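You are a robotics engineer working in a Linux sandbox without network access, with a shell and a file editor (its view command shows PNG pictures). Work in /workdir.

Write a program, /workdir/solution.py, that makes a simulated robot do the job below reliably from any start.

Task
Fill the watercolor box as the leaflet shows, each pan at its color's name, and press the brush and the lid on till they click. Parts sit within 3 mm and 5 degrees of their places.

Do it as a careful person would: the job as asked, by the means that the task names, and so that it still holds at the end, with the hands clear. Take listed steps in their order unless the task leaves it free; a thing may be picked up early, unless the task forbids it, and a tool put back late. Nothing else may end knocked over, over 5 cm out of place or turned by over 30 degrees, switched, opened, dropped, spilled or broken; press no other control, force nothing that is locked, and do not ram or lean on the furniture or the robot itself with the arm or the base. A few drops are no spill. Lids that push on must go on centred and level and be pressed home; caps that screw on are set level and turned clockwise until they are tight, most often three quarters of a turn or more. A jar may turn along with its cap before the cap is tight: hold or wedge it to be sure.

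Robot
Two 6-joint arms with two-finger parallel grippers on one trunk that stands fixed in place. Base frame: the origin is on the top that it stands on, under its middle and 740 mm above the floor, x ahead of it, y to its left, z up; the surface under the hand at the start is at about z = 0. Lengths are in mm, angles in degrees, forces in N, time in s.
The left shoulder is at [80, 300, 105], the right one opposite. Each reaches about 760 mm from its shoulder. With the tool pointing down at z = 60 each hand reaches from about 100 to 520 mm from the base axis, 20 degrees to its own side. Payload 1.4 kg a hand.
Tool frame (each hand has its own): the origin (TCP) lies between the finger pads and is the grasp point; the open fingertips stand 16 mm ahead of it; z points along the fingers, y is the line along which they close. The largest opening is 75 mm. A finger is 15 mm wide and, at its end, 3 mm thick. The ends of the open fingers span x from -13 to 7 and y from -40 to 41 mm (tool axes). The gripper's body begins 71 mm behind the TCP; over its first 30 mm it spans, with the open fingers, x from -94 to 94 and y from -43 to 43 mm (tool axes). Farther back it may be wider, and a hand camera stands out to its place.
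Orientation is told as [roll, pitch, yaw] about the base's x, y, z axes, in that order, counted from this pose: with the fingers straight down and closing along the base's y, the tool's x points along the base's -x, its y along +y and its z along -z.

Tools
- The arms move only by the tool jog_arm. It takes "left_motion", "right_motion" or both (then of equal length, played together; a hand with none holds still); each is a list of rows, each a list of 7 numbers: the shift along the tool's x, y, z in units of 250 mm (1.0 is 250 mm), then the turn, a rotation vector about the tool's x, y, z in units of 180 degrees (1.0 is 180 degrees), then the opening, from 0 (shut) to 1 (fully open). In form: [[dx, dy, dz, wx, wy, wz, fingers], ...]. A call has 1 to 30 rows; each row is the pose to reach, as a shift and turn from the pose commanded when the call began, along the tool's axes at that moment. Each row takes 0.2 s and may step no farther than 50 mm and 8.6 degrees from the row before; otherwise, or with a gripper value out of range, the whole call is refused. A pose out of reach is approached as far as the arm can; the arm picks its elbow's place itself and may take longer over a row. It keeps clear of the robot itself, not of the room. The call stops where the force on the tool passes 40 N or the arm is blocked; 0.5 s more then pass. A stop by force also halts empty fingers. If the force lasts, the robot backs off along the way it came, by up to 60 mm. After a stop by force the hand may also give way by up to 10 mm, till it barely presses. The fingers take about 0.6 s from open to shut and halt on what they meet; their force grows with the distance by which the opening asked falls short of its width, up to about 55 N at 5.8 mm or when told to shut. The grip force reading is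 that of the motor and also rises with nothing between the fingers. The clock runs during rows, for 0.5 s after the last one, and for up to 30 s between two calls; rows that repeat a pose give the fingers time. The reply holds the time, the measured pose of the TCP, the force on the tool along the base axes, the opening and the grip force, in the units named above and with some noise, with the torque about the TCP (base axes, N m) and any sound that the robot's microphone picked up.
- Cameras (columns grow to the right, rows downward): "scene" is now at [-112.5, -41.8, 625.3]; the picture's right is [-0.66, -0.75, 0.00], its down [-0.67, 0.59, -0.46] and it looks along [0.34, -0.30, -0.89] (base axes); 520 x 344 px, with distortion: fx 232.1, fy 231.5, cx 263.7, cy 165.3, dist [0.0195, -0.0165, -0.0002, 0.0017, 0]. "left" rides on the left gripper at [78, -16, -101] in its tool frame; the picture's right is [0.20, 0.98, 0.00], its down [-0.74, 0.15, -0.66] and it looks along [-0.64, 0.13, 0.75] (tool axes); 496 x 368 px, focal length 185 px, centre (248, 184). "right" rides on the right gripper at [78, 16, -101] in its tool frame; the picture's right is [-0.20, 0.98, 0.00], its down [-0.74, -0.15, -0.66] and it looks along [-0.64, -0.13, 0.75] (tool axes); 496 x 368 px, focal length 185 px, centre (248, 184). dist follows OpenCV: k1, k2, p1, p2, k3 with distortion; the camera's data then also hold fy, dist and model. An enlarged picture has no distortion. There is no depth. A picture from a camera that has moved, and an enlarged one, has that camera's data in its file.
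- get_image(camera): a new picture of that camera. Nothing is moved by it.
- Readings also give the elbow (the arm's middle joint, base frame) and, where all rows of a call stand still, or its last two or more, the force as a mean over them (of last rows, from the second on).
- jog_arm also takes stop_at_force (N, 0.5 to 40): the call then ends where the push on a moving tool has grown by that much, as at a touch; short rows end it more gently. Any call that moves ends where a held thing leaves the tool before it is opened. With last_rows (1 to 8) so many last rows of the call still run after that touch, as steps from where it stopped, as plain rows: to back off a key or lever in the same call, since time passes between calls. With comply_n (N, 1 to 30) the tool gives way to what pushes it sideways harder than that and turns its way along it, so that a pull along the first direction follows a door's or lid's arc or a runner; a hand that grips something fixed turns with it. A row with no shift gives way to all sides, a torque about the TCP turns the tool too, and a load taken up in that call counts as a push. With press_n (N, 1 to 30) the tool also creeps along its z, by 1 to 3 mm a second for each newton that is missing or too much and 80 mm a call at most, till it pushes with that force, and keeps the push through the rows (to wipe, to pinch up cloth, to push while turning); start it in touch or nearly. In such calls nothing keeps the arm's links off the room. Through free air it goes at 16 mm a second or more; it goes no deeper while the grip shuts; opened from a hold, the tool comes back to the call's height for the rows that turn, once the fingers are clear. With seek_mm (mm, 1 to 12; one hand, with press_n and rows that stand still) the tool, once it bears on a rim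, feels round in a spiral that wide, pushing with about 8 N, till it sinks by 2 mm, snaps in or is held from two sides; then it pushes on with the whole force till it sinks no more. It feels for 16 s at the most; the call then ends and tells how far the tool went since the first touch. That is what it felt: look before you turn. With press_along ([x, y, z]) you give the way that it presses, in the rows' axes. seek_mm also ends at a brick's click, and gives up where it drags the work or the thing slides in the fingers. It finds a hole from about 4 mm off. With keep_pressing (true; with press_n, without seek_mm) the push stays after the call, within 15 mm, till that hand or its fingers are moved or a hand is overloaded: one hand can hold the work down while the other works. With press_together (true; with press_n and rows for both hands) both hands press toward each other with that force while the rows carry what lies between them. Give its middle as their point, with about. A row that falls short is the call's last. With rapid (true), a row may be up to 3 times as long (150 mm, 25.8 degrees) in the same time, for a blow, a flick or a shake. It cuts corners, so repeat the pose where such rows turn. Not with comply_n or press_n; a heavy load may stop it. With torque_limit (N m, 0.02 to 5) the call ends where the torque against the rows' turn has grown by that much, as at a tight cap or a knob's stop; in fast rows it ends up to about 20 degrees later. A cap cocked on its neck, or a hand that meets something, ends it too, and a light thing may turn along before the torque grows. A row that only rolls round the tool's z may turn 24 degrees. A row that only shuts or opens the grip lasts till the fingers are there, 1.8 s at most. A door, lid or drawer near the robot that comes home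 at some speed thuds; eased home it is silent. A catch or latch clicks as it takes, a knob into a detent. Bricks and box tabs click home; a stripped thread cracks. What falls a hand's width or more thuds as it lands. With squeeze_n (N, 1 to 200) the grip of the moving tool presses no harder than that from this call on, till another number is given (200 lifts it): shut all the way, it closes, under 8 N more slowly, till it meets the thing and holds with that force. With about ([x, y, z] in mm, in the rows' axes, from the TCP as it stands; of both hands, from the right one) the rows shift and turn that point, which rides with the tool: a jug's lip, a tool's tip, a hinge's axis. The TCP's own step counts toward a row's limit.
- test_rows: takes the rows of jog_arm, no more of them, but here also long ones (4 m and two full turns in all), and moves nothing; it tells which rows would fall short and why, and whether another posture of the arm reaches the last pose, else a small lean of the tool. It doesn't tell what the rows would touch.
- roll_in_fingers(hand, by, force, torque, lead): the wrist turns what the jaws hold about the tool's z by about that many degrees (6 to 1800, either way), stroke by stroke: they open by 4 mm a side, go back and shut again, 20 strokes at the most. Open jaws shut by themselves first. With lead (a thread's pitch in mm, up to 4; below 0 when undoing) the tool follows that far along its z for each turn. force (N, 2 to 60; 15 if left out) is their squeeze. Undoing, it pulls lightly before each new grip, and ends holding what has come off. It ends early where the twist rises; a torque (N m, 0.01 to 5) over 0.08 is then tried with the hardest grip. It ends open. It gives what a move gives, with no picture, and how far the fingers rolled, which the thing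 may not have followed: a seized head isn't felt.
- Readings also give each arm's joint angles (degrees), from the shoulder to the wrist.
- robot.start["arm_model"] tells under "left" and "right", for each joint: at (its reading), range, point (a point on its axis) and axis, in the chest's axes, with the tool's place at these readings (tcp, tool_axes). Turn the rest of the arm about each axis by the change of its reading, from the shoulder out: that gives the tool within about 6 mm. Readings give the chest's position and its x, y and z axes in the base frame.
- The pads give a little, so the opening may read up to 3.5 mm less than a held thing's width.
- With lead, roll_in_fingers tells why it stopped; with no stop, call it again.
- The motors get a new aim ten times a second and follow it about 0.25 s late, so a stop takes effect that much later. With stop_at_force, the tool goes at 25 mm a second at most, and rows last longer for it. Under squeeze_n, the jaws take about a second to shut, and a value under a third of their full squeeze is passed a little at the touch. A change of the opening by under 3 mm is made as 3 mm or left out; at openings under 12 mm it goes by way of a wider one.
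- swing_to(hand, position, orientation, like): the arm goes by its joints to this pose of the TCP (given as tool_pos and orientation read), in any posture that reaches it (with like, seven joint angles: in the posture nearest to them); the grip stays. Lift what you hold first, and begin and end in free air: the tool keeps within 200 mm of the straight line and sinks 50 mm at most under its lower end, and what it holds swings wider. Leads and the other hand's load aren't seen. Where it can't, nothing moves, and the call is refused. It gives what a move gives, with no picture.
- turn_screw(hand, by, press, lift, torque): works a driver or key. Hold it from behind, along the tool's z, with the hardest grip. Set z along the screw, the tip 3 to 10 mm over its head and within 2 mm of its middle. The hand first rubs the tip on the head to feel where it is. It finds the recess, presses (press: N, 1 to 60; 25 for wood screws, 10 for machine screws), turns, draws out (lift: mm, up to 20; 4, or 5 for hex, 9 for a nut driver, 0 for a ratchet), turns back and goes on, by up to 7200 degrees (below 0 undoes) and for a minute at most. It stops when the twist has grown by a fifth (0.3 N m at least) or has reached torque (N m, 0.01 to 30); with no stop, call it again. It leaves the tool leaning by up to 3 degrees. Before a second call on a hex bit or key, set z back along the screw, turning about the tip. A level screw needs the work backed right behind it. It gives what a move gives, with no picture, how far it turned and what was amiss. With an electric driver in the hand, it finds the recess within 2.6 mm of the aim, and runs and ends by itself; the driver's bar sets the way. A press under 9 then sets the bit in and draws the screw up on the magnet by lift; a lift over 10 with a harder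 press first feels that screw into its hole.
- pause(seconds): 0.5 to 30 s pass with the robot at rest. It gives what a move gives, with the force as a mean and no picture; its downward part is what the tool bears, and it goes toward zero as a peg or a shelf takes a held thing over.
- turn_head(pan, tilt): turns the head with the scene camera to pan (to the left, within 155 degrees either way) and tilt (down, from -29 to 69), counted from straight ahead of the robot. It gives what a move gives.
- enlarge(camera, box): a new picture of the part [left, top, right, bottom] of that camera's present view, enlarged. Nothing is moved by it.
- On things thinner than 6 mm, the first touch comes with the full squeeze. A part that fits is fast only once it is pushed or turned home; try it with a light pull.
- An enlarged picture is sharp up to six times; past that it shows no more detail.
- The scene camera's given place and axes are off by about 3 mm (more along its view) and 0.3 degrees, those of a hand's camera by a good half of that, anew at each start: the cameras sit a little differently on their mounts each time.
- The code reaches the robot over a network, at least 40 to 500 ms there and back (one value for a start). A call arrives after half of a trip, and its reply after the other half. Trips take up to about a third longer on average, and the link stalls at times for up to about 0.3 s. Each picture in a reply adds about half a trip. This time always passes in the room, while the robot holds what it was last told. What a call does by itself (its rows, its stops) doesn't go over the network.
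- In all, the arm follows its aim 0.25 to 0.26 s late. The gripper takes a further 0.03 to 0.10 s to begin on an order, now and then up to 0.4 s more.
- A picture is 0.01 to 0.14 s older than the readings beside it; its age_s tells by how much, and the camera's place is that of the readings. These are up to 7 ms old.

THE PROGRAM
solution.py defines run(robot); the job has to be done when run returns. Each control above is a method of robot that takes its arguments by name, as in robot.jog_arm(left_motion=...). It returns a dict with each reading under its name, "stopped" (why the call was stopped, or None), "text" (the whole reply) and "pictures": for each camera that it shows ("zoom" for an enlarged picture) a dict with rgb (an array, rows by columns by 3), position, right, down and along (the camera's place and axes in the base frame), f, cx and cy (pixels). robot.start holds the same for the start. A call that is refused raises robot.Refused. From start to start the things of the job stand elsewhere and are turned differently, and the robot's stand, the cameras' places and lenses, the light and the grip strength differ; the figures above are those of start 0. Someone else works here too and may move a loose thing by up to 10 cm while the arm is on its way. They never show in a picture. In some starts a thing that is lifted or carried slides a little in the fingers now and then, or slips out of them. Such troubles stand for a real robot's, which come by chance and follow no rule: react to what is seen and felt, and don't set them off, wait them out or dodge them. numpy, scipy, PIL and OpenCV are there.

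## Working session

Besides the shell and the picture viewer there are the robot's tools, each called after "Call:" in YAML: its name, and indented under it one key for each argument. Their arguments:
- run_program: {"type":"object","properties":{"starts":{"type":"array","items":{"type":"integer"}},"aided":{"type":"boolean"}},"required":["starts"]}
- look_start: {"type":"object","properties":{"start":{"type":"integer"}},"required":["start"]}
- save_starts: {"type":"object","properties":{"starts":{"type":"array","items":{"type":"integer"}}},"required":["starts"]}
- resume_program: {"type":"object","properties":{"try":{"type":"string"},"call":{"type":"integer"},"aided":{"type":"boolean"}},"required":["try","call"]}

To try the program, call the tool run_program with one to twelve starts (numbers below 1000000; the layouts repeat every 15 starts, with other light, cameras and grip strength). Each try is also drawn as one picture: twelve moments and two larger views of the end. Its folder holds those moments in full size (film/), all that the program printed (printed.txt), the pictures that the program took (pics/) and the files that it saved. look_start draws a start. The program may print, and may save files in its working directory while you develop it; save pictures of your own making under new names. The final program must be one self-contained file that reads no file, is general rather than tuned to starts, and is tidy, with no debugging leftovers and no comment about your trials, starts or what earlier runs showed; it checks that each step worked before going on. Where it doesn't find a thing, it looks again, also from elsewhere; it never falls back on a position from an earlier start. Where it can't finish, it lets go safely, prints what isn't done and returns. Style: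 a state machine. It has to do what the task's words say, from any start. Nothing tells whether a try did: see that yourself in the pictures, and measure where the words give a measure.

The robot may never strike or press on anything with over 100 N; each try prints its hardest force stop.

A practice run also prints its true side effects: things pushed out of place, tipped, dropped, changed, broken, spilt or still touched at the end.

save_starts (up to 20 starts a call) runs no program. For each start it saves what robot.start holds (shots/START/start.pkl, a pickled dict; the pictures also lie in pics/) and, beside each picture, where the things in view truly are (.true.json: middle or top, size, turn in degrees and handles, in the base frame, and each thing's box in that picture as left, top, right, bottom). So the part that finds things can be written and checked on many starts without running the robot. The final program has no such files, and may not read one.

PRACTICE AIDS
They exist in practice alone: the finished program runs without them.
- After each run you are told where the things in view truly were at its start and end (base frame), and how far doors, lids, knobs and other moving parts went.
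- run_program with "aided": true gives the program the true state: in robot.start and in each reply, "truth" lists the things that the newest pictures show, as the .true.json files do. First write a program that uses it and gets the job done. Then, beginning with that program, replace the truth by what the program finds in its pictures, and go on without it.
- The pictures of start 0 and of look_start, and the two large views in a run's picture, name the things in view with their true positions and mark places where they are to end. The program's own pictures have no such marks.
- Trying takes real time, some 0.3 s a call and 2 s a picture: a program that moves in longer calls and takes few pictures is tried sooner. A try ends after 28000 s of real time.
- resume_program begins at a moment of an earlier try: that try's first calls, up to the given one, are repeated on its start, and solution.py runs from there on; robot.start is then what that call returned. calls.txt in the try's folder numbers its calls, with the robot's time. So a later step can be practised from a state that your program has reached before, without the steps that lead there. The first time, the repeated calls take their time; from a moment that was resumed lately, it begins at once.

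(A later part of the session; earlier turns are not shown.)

```bash
cd /workdir; cat src/p3_things.py; cat src/p6_planner.py
```

```text
# ---------------------------------------------------------------------------------------------
# The things of the job
# ---------------------------------------------------------------------------------------------

DECK, FLOOR = 13.8, 8.2  # heights of the tray's deck and of its pockets' floors
PAN_COLUMNS, PAN_ROW = np.arange(-102.0, 15.0, 29.0), 31.0
LABELS_MIDDLE = (-44.05, 0.0, DECK)  # between the two strips with the colours' names
BAR_ROWS = {1: 54.5, -1: -61.85}  # where the labels show each colour as a bar
POCKETS = {"pan": (25.2, 37.2), "vial": 21.1, "cup": 39.1, "dish": (45.2, 45.2)}
CLIP_COLUMNS = (-66.0, -6.0)
END_STOPS = (-114.5, 42.5)
BRUSH_AXIS, BRUSH_RADIUS = 17.0, 5.0  # the height of the brush's axis on its rest, and its radius
LID_TOP = 38.0
LEAFLET_WIDTH, LEAFLET_HEIGHT = 421.0, 303.0
LEAFLET_SHEET = turn(X, 60)  # on its stand: x along its foot, y up the sheet, z out of its face
WARM_ROW = ("yellow", "orange", "red", "pink", "purple")
COOL_ROW = ("blue", "teal", "green", "brown", "black")
ROUND = ("vial", "cup")
LATCHED = ("brush", "lid")


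def block(size, at=(0, 0, 0), rounding=0.0):
    """A box (pose, half size, radius of its upright edges) that stands on the point at."""
    return shift(at[0], at[1], at[2] + size[2] / 2), np.array(size) / 2, rounding


BLOCKS = {
    "pan": [block((24, 36, 14))],
    "vial": [block((20, 20, 30), rounding=10)],
    "cup": [block((38, 38, 28), rounding=19)],
    "dish": [block((44, 44, 18))],
    "brush": [block((150, 10, 10), (0, 0, -5))],
    "rest": [block((88, 26, 4))] + [block((10, 24, 17), (x, 0, 0)) for x in (-34, 34)],
    "lid": [block((261, 141, LID_TOP)), block((70, 14, 22), (0, 0, LID_TOP))],
    "tray": [block((262, 142, DECK))] + [block((8, 16, 28), (x, 0, 0)) for x in CLIP_COLUMNS]
    + [block((4, 14, 25), (x, 0, 0)) for x in END_STOPS],
    "leaflet": [(LEAFLET_SHEET @ shift(0, LEAFLET_HEIGHT / 2, -3),
                 np.array([LEAFLET_WIDTH / 2, LEAFLET_HEIGHT / 2, 3]), 0.0),
                block((420, 190, 3), (0, 95, 0)), block((240, 130, 90), (0, 122, 0)),
                block((240, 55, 180), (0, 135, 0))],
}
# What the robot keeps its hands out of: the feet of its arms and of its head's pole.
ROBOT_FEET = [block((78, 218, 55), (57, y, 0)) for y in (300, -300)] + [
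    block((74, 74, 100), (4, 0, 0), 37)]


@dataclass(eq=False)
class Thing:
    name: str
    kind: str
    pose: np.ndarray = None  # where it was last seen, if anywhere
    seat: np.ndarray = None  # its place in the tray's frame
    lost: bool = True  # it has to be searched for
    done: bool = False
    tries: int = 0  # troubles with it so far
    moves: int = 0  # how often it was set down elsewhere on the table
    missed: list = field(default_factory=list)  # where a close look did not show it
    barred: list = field(default_factory=list)  # the hands and tool poses that did not get it

    @property
    def middle(self):
        return carry(self.pose, sights(self.kind)).mean(0)


def sights(kind):
    """The points of a thing between which a close look has to be aimed."""
    if kind == "brush":
        return grid((-75, 75), (0,), (0,))
    return BLOCKS[kind][kind == "lid"][0][None, :3, 3]


def job_parts():
    """The parts in the order of the leaflet's steps."""
    parts = []
    for row, y in ((WARM_ROW, PAN_ROW), (COOL_ROW, -PAN_ROW)):
        # The pans beside the clips go in first, while the fingers have room at their long sides.
        parts += [Thing(row[i], "pan", seat=shift(PAN_COLUMNS[i], y, FLOOR))
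                  for i in (1, 3, 0, 2, 4)]
    return parts + [Thing("vial", "vial", seat=shift(53, 35, FLOOR)),
                    Thing("dish", "dish", seat=shift(96, -30, FLOOR)),
                    Thing("cup", "cup", seat=shift(99, 31, FLOOR)),
                    Thing("brush", "brush", seat=shift(-36, 0, 22)),
                    Thing("lid", "lid", seat=shift(0, 0, FLOOR))]


def twins(kind):
    """The turns after which a thing of this kind looks and serves the same."""
    if kind == "brush":
        return turn(X, np.arange(-60, 61, 15))
    step = 15 if kind in ROUND else {"dish": 90, "tray": 360}.get(kind, 180)
    return turn(Z, np.arange(0, 360, step))


def holds(kind):
    """The twins, and for a pan also slight tilts: taken askew, it comes to lie along the pads."""
    tilts = [shift(z=6) @ turn(axis, angle) @ shift(z=-7) for axis in (X, Y) for angle in (7, -7)]
    return np.vstack([twins(kind) @ tilt for tilt in [np.eye(4)] + tilts * (kind == "pan")])


def sits(kind, offset):
    """Whether a part at this offset from its seat is down in its pocket, with all its corners."""
    highest = offset[2, 3] + abs(offset[2, :2]) @ BLOCKS[kind][0][1][:2]
    return apart(offset, np.eye(4)) < 2.7 and highest < (3.6 if kind == "pan" else 3.0)


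LEANS = (0, 10, -10, 20, -20, 25, -25, 30, -30, 35, -35)


@dataclass
class Grip:
    tool: np.ndarray  # the tool's pose in the thing's frame
    width: float
    cost: float
    crosswise: bool  # the fingers close along the thing's x


def grips(kind):
    """The ways to hold a thing. The tool leans about its closing line only, to reach far."""
    # Where along its x, the tool's turn, the width there, the fingertips' height and their
    # shifts along the side.
    sides = {
        "pan": [(0, 0, 36, 7.3, (0, 5.5, -5.5)), (0, 90, 24, 7.3, (0, 6, -6))],
        "vial": [(0, 0, 20, 8, (0,)), (0, 0, 20, 12, (0,))],
        "cup": [(0, 0, 38, 12, (0,)), (0, 0, 38, 17, (0,))],
        "dish": [(0, 0, 44, 8, (0, 8)), (0, 0, 44, 10.5, (8, -8))],
        "brush": [(0, yaw, 10, z, (0, 10, -10)) for yaw in (0, 180) for z in (-2.7, -1.5)],
        "lid": [(0, 0, 14, LID_TOP + 6, (0, 12))],
        "tray": [(x, yaw, 4 if yaw % 180 else 14, 17, (0,))
                 for x in END_STOPS for yaw in range(0, 360, 90)],
    }[kind]
    found = []
    for x, yaw, width, height, offsets in sides:
        for offset, lean in itertools.product(offsets, LEANS):
            tip = shift(-offset, 0, height + 5.5 * np.sin(np.radians(abs(lean))))
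            tool = flat(x, 0, yaw) @ tip @ turn(Y, -lean) @ DOWN @ shift(z=-FINGER_REACH)
            cost = (lean / 15) ** 2 + abs(offset) / 4 + abs(x) / 60 + height - sides[0][3]
            cost += 6 * (kind == "tray" and width > 4)  # held by its edges, an end stop can twist
            found.append(Grip(tool, width, cost, yaw == 90))
    return found


def gaps(middles, radii, blocks, far=50.0):
    """The least distance from each ball to any of the blocks, counted up to far."""
    shape, middles = middles.shape[:-1], middles.reshape(-1, 3)
    radii = np.broadcast_to(radii, shape).ravel()
    least = np.full(len(middles), far)
    for pose, half, rounding in blocks:
        near = np.flatnonzero(middles[:, 2] - radii < pose[2, 3] + abs(pose[2, :3]) @ half + far)
        over = abs((middles[near] - pose[:3, 3]) @ pose[:3, :3]) - half
        beside, above = over[:, :2] + rounding, over[:, 2]
        beside = (np.hypot(*np.maximum(beside, 0).T) - rounding
                  + np.minimum(np.maximum(*beside.T), 0))
        gap = (np.hypot(np.maximum(beside, 0), np.maximum(above, 0))
               + np.minimum(np.maximum(beside, above), 0))
        least[near] = np.minimum(least[near], gap - radii[near])
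    return least.reshape(shape)


def blocks_of(kind, pose):
    return [(pose @ local, half, rounding) for local, half, rounding in BLOCKS[kind]]


def opaque(kind, pose):
    """The blocks of a thing that hide what is behind them, but not a pan's own rim."""
    if kind == "pan":
        return [(pose @ shift(z=5.5), np.array([11, 17, 5.5]), 0)]
    return blocks_of(kind, pose)[kind == "lid":]


# ---------------------------------------------------------------------------------------------
# Room to move
# ---------------------------------------------------------------------------------------------

TUCKED = np.array([0.0, -25.0, 110.0, 84.0, 0.0, 0.0])  # the hand high and near the arm's base
PARKED = np.array([0.0, -40.0, 90.0, 84.0, 0.0, 0.0])  # folded up over the base
JOINT_WEIGHTS = np.array([1.0, 1.0, 0.9, 0.55, 0.4, 0.25])  # how far each joint moves the hand


@dataclass
class Room:
    """What one arm has to keep clear of, besides the table and itself."""
    arm: Arm
    blocks: list
    balls: tuple

    def gaps_at(self, postures, tool_balls):
        """The room that each posture leaves to things, and to the robot's own body.

        Both are below zero where it is out of reach. Bulky parts count as larger than they are.
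        """
        postures = np.asarray(postures)
        left = np.full((2,) + postures.shape[:-1], -100.0)
        reached = joint_room(postures) > -4
        if reached.any():
            # The robot keeps clear of itself by its readings.
            middles, radii = body_balls(joint_frames(self.arm.hand, postures[reached]), tool_balls)
            hand = slice(-len(tool_balls), None)
            own = np.linalg.norm(middles[:, hand, None] - middles[:, None, :8], axis=-1)
            own = (own - radii[:8]).min(2) - radii[hand] + 3
            feet = gaps(middles[:, 8:], radii[8:], ROBOT_FEET)
            frames = self.arm.frames(postures[reached])
            wrist = np.hypot(*(frames[4] - frames[0])[:, :2, 3].T) - 30
            middles, radii = body_balls(frames, tool_balls)[0][:, 2:], radii[2:]
            bulky = radii > 9
            things = np.minimum(gaps(middles, radii, self.blocks), middles[..., 2] - radii)
            others = cdist(middles[:, bulky].reshape(-1, 3), self.balls[0]) - self.balls[1]
            others = others.min(1).reshape(len(middles), -1) - radii[bulky] - 10
            left[0, reached] = np.min([(things - 6 * bulky).min(1), others.min(1), wrist], 0)
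            left[1, reached] = np.minimum(own.min(1), feet.min(1))
        return left

    def left_at(self, postures, tool_balls):
        return self.gaps_at(postures, tool_balls).min(0)

    def cost_of(self, tools, tool_balls, margin):
        """The cost of taking the tool through poses, which lie along the array's first axis."""
        postures = self.arm.posture_for(tools)
        postures[:, joint_room(postures).min(0) <= 2.5] = np.nan
        things, body = self.gaps_at(postures, tool_balls).min(1)
        cost = (strain(postures).max(0) + np.maximum(4 + margin - things, 0) / 2
                + np.maximum(16 - body, 0) / 1.5 + np.maximum(8 - body, 0) * 4)
        return np.where((things > margin) & (body > 0), cost, np.inf)

    def stopovers(self, start, goal):
        """Postures that a way from start to goal may lead through."""
        arm, chance = self.arm, np.random.default_rng(0)
        postures = []
        for end in (start, goal):
            pose, tucked = arm.frames(end)[-1], np.r_[end[0], TUCKED[1:5], end[5]]
            postures += [arm.posture_for(shift(z=height) @ pose) for height in (25, 50, 90)]
            postures += [arm.posture_for(pose @ shift(z=-40))]
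            postures += [end + (tucked - end) * share for share in (0.3, 0.6, 1)]
            for size in np.linspace(3, 25, 40):
                postures.append(end + (tucked - end) * chance.uniform(0, size / 30)
                                + chance.normal(size=6) * size * JOINT_WEIGHTS ** -0.5)
        for share, tuck in chance.uniform(size=(40, 2)):
            middle = start + (goal - start) * share
            middle[1:5] += (TUCKED[1:5] - middle[1:5]) * tuck
            postures.append(middle + chance.normal(size=6) * 5)
        return [posture for posture in postures if joint_room(posture) > 2]

    def route(self, goal, tool_balls, margin):
        """The postures of a short free way from where the arm is to the goal, or None.

        Toward its ends the way may get as tight as these are.
        """
        ends = np.array([np.clip(self.arm.joints, JOINT_LOW, JOINT_HIGH), goal])
        at_ends = self.left_at(ends, tool_balls)
        if at_ends[1] < 0:
            return None

        def free(postures):
            away = cdist(postures * JOINT_WEIGHTS, ends * JOINT_WEIGHTS)
            needed = np.minimum((at_ends - 1.5 + away * margin / 25).min(1), margin)
            return self.left_at(postures, tool_balls) > needed

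        nodes = np.array(self.stopovers(*ends))
        nodes = np.vstack([ends, nodes[free(nodes)]])
        lengths = cdist(nodes * JOINT_WEIGHTS, nodes * JOINT_WEIGHTS) + 5
        checked = np.zeros(lengths.shape, bool)
        for _ in range(600):
            before, way = dijkstra(lengths, indices=1, return_predecessors=True)[1], [0]
            while way[-1] > -1:
                way.append(before[way[-1]])
            legs = list(zip(way, way[1:-1]))
            if not legs:
                break
            for a, b in legs:
                if not checked[a, b]:
                    checked[a, b] = checked[b, a] = True
                    if not free(np.linspace(nodes[a], nodes[b], int(lengths[a, b] / 1.3))).all():
                        lengths[a, b] = lengths[b, a] = 0
                        break
            else:
                return spaced(self.arm.hand, nodes[way[:-1]])
        return None


def approach(tool, kind):
    """The poses on the way to a tool pose: clear of the neighbours, and straight over it."""
    over = shift(z=38 if kind in ("lid", "tray") else 18) @ tool
    return over @ shift(z=-22), over


def load_balls(kind, held):
    """Balls that cover a thing whose pose in the tool's frame is held."""
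    pose, half, _ = BLOCKS[kind][0]
    axes = [np.linspace(4 - h, h - 4, 2 + int(h / 12)) for h in half]
    middles = carry(held @ pose, grid(*axes))
    return np.c_[middles, np.full(len(middles), 4.0)]


def strain(postures):
    """A cost for postures near a joint's limit or with the arm stretched."""
    return ((np.maximum(12 - joint_room(postures), 0) / 6) ** 2 + abs(postures[..., 4]) / 30
            + (np.maximum(55 - postures[..., 2], 0) / 14) ** 2)


def nearness(arm, tools, barred, span):
    """A cost for tool poses within about span (mm, or degrees) of those that failed before."""
    return sum(10 * np.exp(-(((tools - tool) * (50, 50, 50, 1) / span) ** 2).sum((-2, -1)))
               for hand, tool in barred if hand == arm.hand)


def tools_for(kind, pose, turns):
    """The tool's pose for each grip and each turn of a thing at this pose."""
    return pose @ turns(kind) @ np.array([grip.tool for grip in grips(kind)])[:, None]


def grip_costs(room, kind, pose, slack, margin, barred=(), turns=twins):
    """For each grip and each turn of a thing at this pose: the cost of getting the hand there."""
    options, tools = grips(kind), tools_for(kind, pose, turns)
    costs = np.zeros(tools.shape[:2])
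    for width in {grip.width for grip in options}:
        chosen = [grip.width == width for grip in options]
        costs[chosen] = room.cost_of(np.stack([tools[chosen], *approach(tools[chosen], kind)]),
                                     hand_balls(room.arm.hand, width + slack), margin)
    return costs + nearness(room.arm, tools, barred, 25) + 10 * (turns(kind)[:, 2, 3] != 0)


def vantages(room, point, distance, rolls=(0, 40, -40, 80, -80)):
    """Postures from which the hand's camera sees a point, the easiest first."""
    arm = room.arm
    outward = np.degrees(np.arctan2(*(point[:2] - arm_base(arm.hand)[:2, 3])[::-1]))
    options = grid(rolls, (0, 15, 30, 45, 60), distance * np.array([1, 1.3, 1.7, 2.2]))
    tools = np.array([flat(*point[:2], outward, point[2]) @ turn(Y, -lean) @ turn(Z, roll) @ DOWN
                      @ shift(-30, 0, -far) for roll, lean, far in options])
    postures = arm.posture_for(tools)
    free = (room.left_at(postures, hand_balls(arm.hand, OPENING)) > 25) & (joint_room(postures) > 3)
    costs = (strain(postures) + abs(options[:, 0] - rolls[0]) / 40 + options[:, 1] / 15
             + 3 * options[:, 2] / distance)
    return [postures[i] for i in np.argsort(costs) if free[i]]


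def corner_first(kind, heading, rise=3.5, back=2.2, dip=2.4, push=4.0):
    """The poses, in its seat's frame, that take a part into its pocket though it is a bit off.

    The part dips one corner into the pocket, is pushed against the walls there and comes level.
    """
    half, rounding = BLOCKS[kind][0][1:]
    way = np.array([np.cos(np.radians(heading)), np.sin(np.radians(heading)), 0])
    if rounding:
        corner, slopes = shift(*way * rounding), way * rise / (rounding + 7)
    else:
        way = np.sign(way)
        corner, slopes = shift(*way * half), way * rise / half / 2
    axis, depth = np.degrees(np.cross((0, 0, 1), slopes)), DECK - FLOOR
    # At each stage: the share of the tilt, the shift toward the corner, the height, the rows.
    stages = [(1, -back, depth + 2.5, 1), (1, -back, depth - dip, 2), (1, -back, depth - dip, 1),
              (1, push, depth - dip, 4), (0, push, 0.5, 4), (0, 0, -2, 3)]
    steps = [np.array(stages[0][:3])]
    for *stage, rows in stages[1:]:
        steps += list(np.linspace(steps[-1], stage, rows + 1)[1:])
    return np.array([shift(*(way * along)[:2], height) @ corner @ nudge([0, 0, 0, *axis * tilt])
                     @ inverse(corner) for tilt, along, height in steps])
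```

```bash
cd /workdir/dev; head -20 t5.py; (OMP_NUM_THREADS=1 OPENBLAS_NUM_THREADS=1 nohup python3 t10.py 3 30 > t10a.txt 2>&1 &) ; (OMP_NUM_THREADS=1 OPENBLAS_NUM_THREADS=1 nohup python3 t10.py 30 60 > t10b.txt 2>&1 &) ; cd ..; cat src/p1_geometry.py src/p2_pictures.py
```

```text
from feas import *
def bench_of(s):
    parts,tray,L,arms=layout(s)
    class R: start=start(s)
    B=Bench(R); B.leaflet.pose=L; B.put(B.tray,tray)
    for p,q in zip(B.parts,parts): B.put(p,levelled(q.pose,17 if p.kind=='brush' else 0))
    for a in B.arms: a.joints=PARKED.copy()
    return B
if __name__=='__main__':
  for s in (1,2,4,6,7,10):
    B=bench_of(s); lid=B.parts[-1]
    for p in B.parts[:-1]: p.done=True
    B.put(B.tray,B.tray.pose); t0=time.time()
    p=plan_to_draw_in(B,None)
    print(s,'tray',B.tray.pose[:2,3],round(yaw_of(B.tray.pose)),p and (p.arm.hand,round(p.cost,1),p.spot[:2,3],round(180-tilt_of(p.grip.tool))),'%.0fs'%(time.time()-t0))
    if p: B.put(B.tray,p.spot)
    for k in range(7):
        t0=time.time(); t=plan_to_pull(B,lid)
        if not t: print('   none','%.0fs'%(time.time()-t0)); break
        print('   lid',lid.pose[:2,3],'way',t.way,f'{t.arm.hand} c{t.cost:.1f} at {carry(inverse(lid.pose)@t.tool,(0,0,16))} lean {180-tilt_of(t.tool):.0f} q {t.arm.posture_for(t.tool).round()}','%.0fs'%(time.time()-t0))
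"""Fill the watercolor box as its leaflet shows, and close it.

The head camera finds the things. The hand cameras then measure each part and the tray from
close by; these looks also calibrate the arms, whose readings are some degrees off. A state
machine takes one part after the other through find, plan, pick, place and check.

Lengths are in mm and angles in degrees. A pose is a 4 x 4 matrix. The frame of a thing has its
origin under its middle, on the surface that it stands on, and z upward.
"""
import functools
import itertools
import re
from dataclasses import dataclass, field

import cv2
import numpy as np
from scipy.optimize import least_squares
from scipy.sparse.csgraph import dijkstra
from scipy.spatial import ConvexHull, KDTree
from scipy.spatial.distance import cdist
from scipy.spatial.transform import Rotation

# ---------------------------------------------------------------------------------------------
# Poses
# ---------------------------------------------------------------------------------------------

X, Y, Z = 0, 1, 2
DOWN = np.diag([-1.0, 1.0, -1.0, 1.0])  # the tool with its fingers straight down


def shift(x=0.0, y=0.0, z=0.0):
    pose = np.eye(4)
    pose[:3, 3] = x, y, z
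    return pose


def turn(axis, degrees):
    """The turn about a coordinate axis; an array of angles gives an array of poses."""
    angle = np.radians(degrees)
    pose = np.zeros(np.shape(angle) + (4, 4))
    i, j = (axis + 1) % 3, (axis + 2) % 3
    pose[..., axis, axis] = pose[..., 3, 3] = 1
    pose[..., i, i] = pose[..., j, j] = np.cos(angle)
    pose[..., j, i] = np.sin(angle)
    pose[..., i, j] = -np.sin(angle)
    return pose


def flat(x, y, yaw, z=0.0):
    """The pose of a thing that stands level; arrays give an array of poses."""
    x, y, yaw, z = np.broadcast_arrays(x, y, yaw, z)
    pose = turn(Z, yaw)
    pose[..., :3, 3] = np.stack([x, y, z], -1)
    return pose


def nudge(motion):
    """The pose for a shift and a rotation vector; rows of these give an array of poses."""
    motion = np.array(motion, float)
    pose = np.tile(np.eye(4), motion.shape[:-1] + (1, 1))
    pose[..., :3, :3] = Rotation.from_rotvec(motion[..., 3:], degrees=True).as_matrix()
    pose[..., :3, 3] = motion[..., :3]
    return pose


def motion_of(pose):
    return np.r_[pose[:3, 3], Rotation.from_matrix(pose[:3, :3]).as_rotvec(degrees=True)]


def inverse(pose):
    return np.linalg.inv(pose)


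def carry(pose, points):
    """The points, given in the frame of the pose, in the frame around it."""
    return np.asarray(points, float) @ np.swapaxes(pose[..., :3, :3], -1, -2) + (
        pose[..., None, :3, 3] if pose.ndim > 2 else pose[:3, 3])


def yaw_of(pose):
    return float(np.degrees(np.arctan2(pose[1, 0], pose[0, 0])))


def tilt_of(pose):
    return float(np.degrees(np.arccos(np.clip(pose[2, 2], -1, 1))))


def levelled(pose, z=0.0):
    return flat(pose[0, 3], pose[1, 3], yaw_of(pose), z)


def apart(a, b):
    """The level distance between two poses."""
    return float(np.hypot(*(a[:2, 3] - b[:2, 3])))


def grid(*axes):
    return np.array(list(itertools.product(*axes)), float)


# ---------------------------------------------------------------------------------------------
# The robot's build
# ---------------------------------------------------------------------------------------------

SIDE = {"left": 1, "right": -1}
JOINT_AXES = (Z, Y, Y, Y, X, Z)
LINKS = ((20, 0, 0), (0, 0, 264), (-60, 0, 245), (0, 0, 74), (0, 0, 0), (44, 0, 166.5))
JOINT_LOW = np.array([-148.0, -88.0, 25.0, -88.0, -88.0, -118.0])
JOINT_HIGH = np.array([148.0, 118.0, 175.0, 88.0, 88.0, 118.0])
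OPENING = 75.0
FINGER_REACH = 16.0  # how far the fingertips stand ahead of the TCP

# Balls (x, y, z, radius) that cover each link, in the frame of the joint before it.
LINK_BALLS = (
    [(0, 0, -60, 50), (20, 0, 0, 52)],
    [(0, 0, z, 40) for z in (50, 95, 140, 185, 225)] + [(0, 0, 264, 50)],
    [(-45, 0, 8, 48)] + [(-60, 0, z, 38) for z in (60, 100, 140, 180, 215)],
    [(0, 0, 0, 44), (0, 0, 38, 42), (-48, 0, 74, 42), (18, 0, 74, 34)],
    [(0, 0, 25, 33), (0, 0, 58, 33)],
)
POLE_BALLS = np.array([(0, 0, 10, 52)] + [(-0.3 * z, 0, z, 30) for z in range(50, 500, 30)])


def arm_base(hand):
    return shift(60, 300 * SIDE[hand], 105)


def joint_frames(hand, joints):
    """The frames of the six joints and of the tool; also for an array of postures."""
    joints = np.asarray(joints, float)
    frames, pose = [], arm_base(hand)
    for i, (axis, link) in enumerate(zip(JOINT_AXES, LINKS)):
        frames.append(pose @ turn(axis, joints[..., i]))
        pose = frames[-1] @ shift(*link)
    return frames + [pose]


def tool_pose(hand, joints):
    return joint_frames(hand, joints)[-1]


def joints_for(hand, pose):
    """The elbow-up posture for a tool pose (or an array of them); stretched if it is too far."""
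    wrist = pose[..., :3, 3] - 44 * pose[..., :3, 0] - 166.5 * pose[..., :3, 2]
    wrist = wrist - arm_base(hand)[:3, 3]
    swing = np.arctan2(wrist[..., 1], wrist[..., 0])
    axes = turn(Z, -np.degrees(swing)) @ pose
    pitch = np.arctan2(axes[..., 0, 2], axes[..., 2, 2]) % (2 * np.pi)
    out = np.hypot(wrist[..., 0], wrist[..., 1]) - 20 - 74 * np.sin(pitch)
    up = wrist[..., 2] - 74 * np.cos(pitch)
    upper, fore = 264.0, np.hypot(60, 245)
    cosine = np.clip((out ** 2 + up ** 2 - upper ** 2 - fore ** 2) / (2 * upper * fore), -1, 1)
    bend = np.arccos(cosine)
    shoulder = np.arctan2(out, up) - np.arctan2(fore * np.sin(bend), upper + fore * cosine)
    elbow = bend + np.arctan2(60, 245)
    return np.degrees(np.stack([
        swing, shoulder, elbow, pitch - shoulder - elbow,
        -np.arcsin(np.clip(axes[..., 1, 2], -1, 1)),
        np.arctan2(axes[..., 1, 0], axes[..., 1, 1])], -1))


def joint_room(joints):
    """How far the posture keeps from the nearest joint limit; below zero if out of reach."""
    room = np.minimum(joints - JOINT_LOW, JOINT_HIGH - joints).min(-1)
    return np.nan_to_num(room, nan=-100.0)


@functools.lru_cache(maxsize=64)
def hand_balls(hand, width):
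    """Balls that cover the gripper, its fingers and its camera, in the tool's frame."""
    balls = [(x, y, -74, 19) for x in (-76, -43, -10) for y in (-26, 0, 26)]
    balls += [(92, -17 * SIDE[hand], -110, 20), (60, -14 * SIDE[hand], -112, 10),
              (25, -8 * SIDE[hand], -115, 10)]
    # At each height over the fingertip: its thickness, and how far back it spans.
    for height, thick, back in ((0, 3, -5.5), (3, 3.5, -8), (6, 4, -10), (10, 4.6, -13),
                                (14, 5.2, -16), (19, 6, -20), (25, 7, -25), (33, 9.5, -32),
                                (43, 13, -41), (55, 17, -56), (70, 24, -92)):
        radius = thick / 2
        count = 1 + int(np.ceil((12 - back - thick) / (thick + 2)))
        front = 5.5 + min(height, 6) * 0.2 + height * 0.04
        for x in np.linspace(back + radius, front - radius, count):
            for side in (1, -1):
                balls.append((x, side * (width / 2 + radius),
                              FINGER_REACH - max(height, radius), radius))
    return np.array(balls, float)


def body_balls(frames, tool_balls):
    """The middles and radii of all balls of an arm, from the frames of its joints and tool."""
    groups = [np.array(balls, float) for balls in LINK_BALLS] + [tool_balls]
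    middles = [carry(frame, balls[:, :3])
               for frame, balls in zip(frames[:5] + frames[6:], groups)]
    return np.concatenate(middles, -2), np.concatenate([balls[:, 3] for balls in groups])


# ---------------------------------------------------------------------------------------------
# Pictures
# ---------------------------------------------------------------------------------------------

class View:
    """A picture without distortion, with its lens and the pose that was read for its camera."""

    def __init__(self, rgb, lens, camera):
        self.rgb = rgb
        self.focal, self.middle = lens[0], np.array(lens[1:], float)
        self.camera = camera
        self.size = np.array(rgb.shape[1::-1])
        self.layers = {}

    @classmethod
    def of(cls, picture):
        axes = np.array([picture["right"], picture["down"], picture["along"]], float).T
        camera = shift(*picture["position"])
        camera[:3, :3] = Rotation.from_matrix(axes).as_matrix()
        rgb, lens = np.ascontiguousarray(picture["rgb"]), [picture[k] for k in ("f", "cx", "cy")]
        if picture.get("dist") is not None:
            ideal = np.array([[lens[0], 0, lens[1] - 0.5], [0, lens[0], lens[2] - 0.5], [0, 0, 1]])
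            real = ideal.copy()
            real[1, 1] = picture.get("fy", lens[0])
            rgb = cv2.undistort(rgb, real, np.array(picture["dist"], float), None, ideal)
        return cls(rgb, lens, camera)

    @classmethod
    def joined(cls, views):
        """One picture from overlapping enlargements of the same view."""
        focal = views[0].focal
        low = np.min([-v.middle * focal / v.focal for v in views], 0)
        high = np.max([(v.size - v.middle) * focal / v.focal for v in views], 0)
        size = tuple(int(n) for n in high - low)
        total, weights = np.zeros(size[::-1] + (3,), np.float32), np.zeros(size[::-1], np.float32)
        for view in views:
            scale = focal / view.focal
            offset = (0.5 - view.middle) * scale - low - 0.5
            warp = np.array([[scale, 0, offset[0]], [0, scale, offset[1]]])
            ramps = [np.minimum(np.arange(n), np.arange(n)[::-1]) + 0.01 for n in view.size]
            weight = cv2.warpAffine(np.outer(ramps[1], ramps[0]).astype(np.float32), warp, size)
            total += weight[..., None] * cv2.warpAffine(
                view.rgb, warp, size, flags=cv2.INTER_CUBIC, borderMode=cv2.BORDER_REPLICATE)
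            weights += weight
        rgb = total / np.maximum(weights, 1e-9)[..., None]
        return cls(np.clip(rgb + 0.5, 0, 255).astype(np.uint8), (focal, *-low), views[0].camera)

    def pixels(self, points):
        """Where points, given in the camera's frame, show."""
        return self.middle + self.focal * points[..., :2] / np.maximum(points[..., 2:], 1.0)

    def show(self, points):
        """Where points, given in the base frame, show."""
        return self.pixels(carry(inverse(self.camera), points))

    def holds(self, pixels, border=0.0):
        return ((pixels >= border) & (pixels <= self.size - border)).all(-1)

    def on_level(self, pixels, z):
        """The points at height z that show at these pixels."""
        rays = (np.asarray(pixels, float) - self.middle) / self.focal
        rays = np.concatenate([rays, np.ones(rays.shape[:-1] + (1,))], -1) @ self.camera[:3, :3].T
        eye = self.camera[:3, 3]
        return eye + rays * (z - eye[2]) / np.minimum(rays[..., 2:], -1e-3)

    def layer(self, kind, blur=0.8):
        """The picture with even noise: all of its "colour", or one channel that a thing needs."""
        if (kind, blur) not in self.layers:
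            roots = np.sqrt(self.rgb.astype(np.float32) + 5)
            red, green, blue = cv2.split(roots)
            white = np.minimum(np.minimum(red, green), blue)
            image = {"colour": roots, "red": red - green, "white": white,
                     "amber": white + 5 * np.maximum(red - green, 0)}[kind]
            self.layers[kind, blur] = cv2.GaussianBlur(image, (0, 0), blur)
        return self.layers[kind, blur]


def rise(layer, difference):
    """How much an edge stands out; in colour it may rise or fall."""
    return np.sqrt((difference ** 2).mean(-1)) if layer == "colour" else difference


def sample(image, pixels):
    """The image's values at an array of pixels of any shape."""
    where = (np.clip(pixels, -1e4, 1e4).reshape(-1, 2) - 0.5).astype(np.float32)
    count = len(where)
    where = np.pad(where, ((0, -count % 512 or 512), (0, 0))).reshape(-1, 512, 2)
    values = cv2.remap(image, where, None, cv2.INTER_LINEAR, borderMode=cv2.BORDER_REPLICATE)
    return values.reshape((-1,) + image.shape[2:])[:count].reshape(
        pixels.shape[:-1] + image.shape[2:])


def past_robot(view, arms, margin=12.0):
    """A mask of where the robot itself does not show in a picture."""
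    mask = np.ones(view.rgb.shape[:2], np.uint8)
    groups = [arm.balls() for arm in arms] + [(POLE_BALLS[:, :3], POLE_BALLS[:, 3])]
    rays = np.random.default_rng(0).normal(size=(60, 3))
    rays /= np.linalg.norm(rays, axis=1, keepdims=True)
    for middles, radii in groups:
        for middle, radius in zip(carry(inverse(view.camera), middles), radii):
            skin = middle + rays * (radius + margin)
            skin = skin[skin[:, 2] > 30]
            if len(skin) > 2:
                cv2.fillConvexPoly(mask, cv2.convexHull(view.pixels(skin).astype(np.int32)), 0)
    return mask


def ground_colour(view, middle, radius, free=None):
    """The colour of the bare top around a point, though dark things may cover much of it."""
    steps = np.linspace(-radius, radius, 25)
    pixels = view.show(grid(middle[0] + steps, middle[1] + steps, (0,)))
    pixels = pixels[view.holds(pixels) & (free is None or sample(free, pixels) > 0)]
    colours = sample(view.rgb, np.vstack([pixels, view.size / 2])).astype(np.float32)
    colours = colours[np.argsort(colours.sum(1))]
    return np.median(colours[len(colours) * 9 // 20:len(colours) * 3 // 4 + 1], 0)
```

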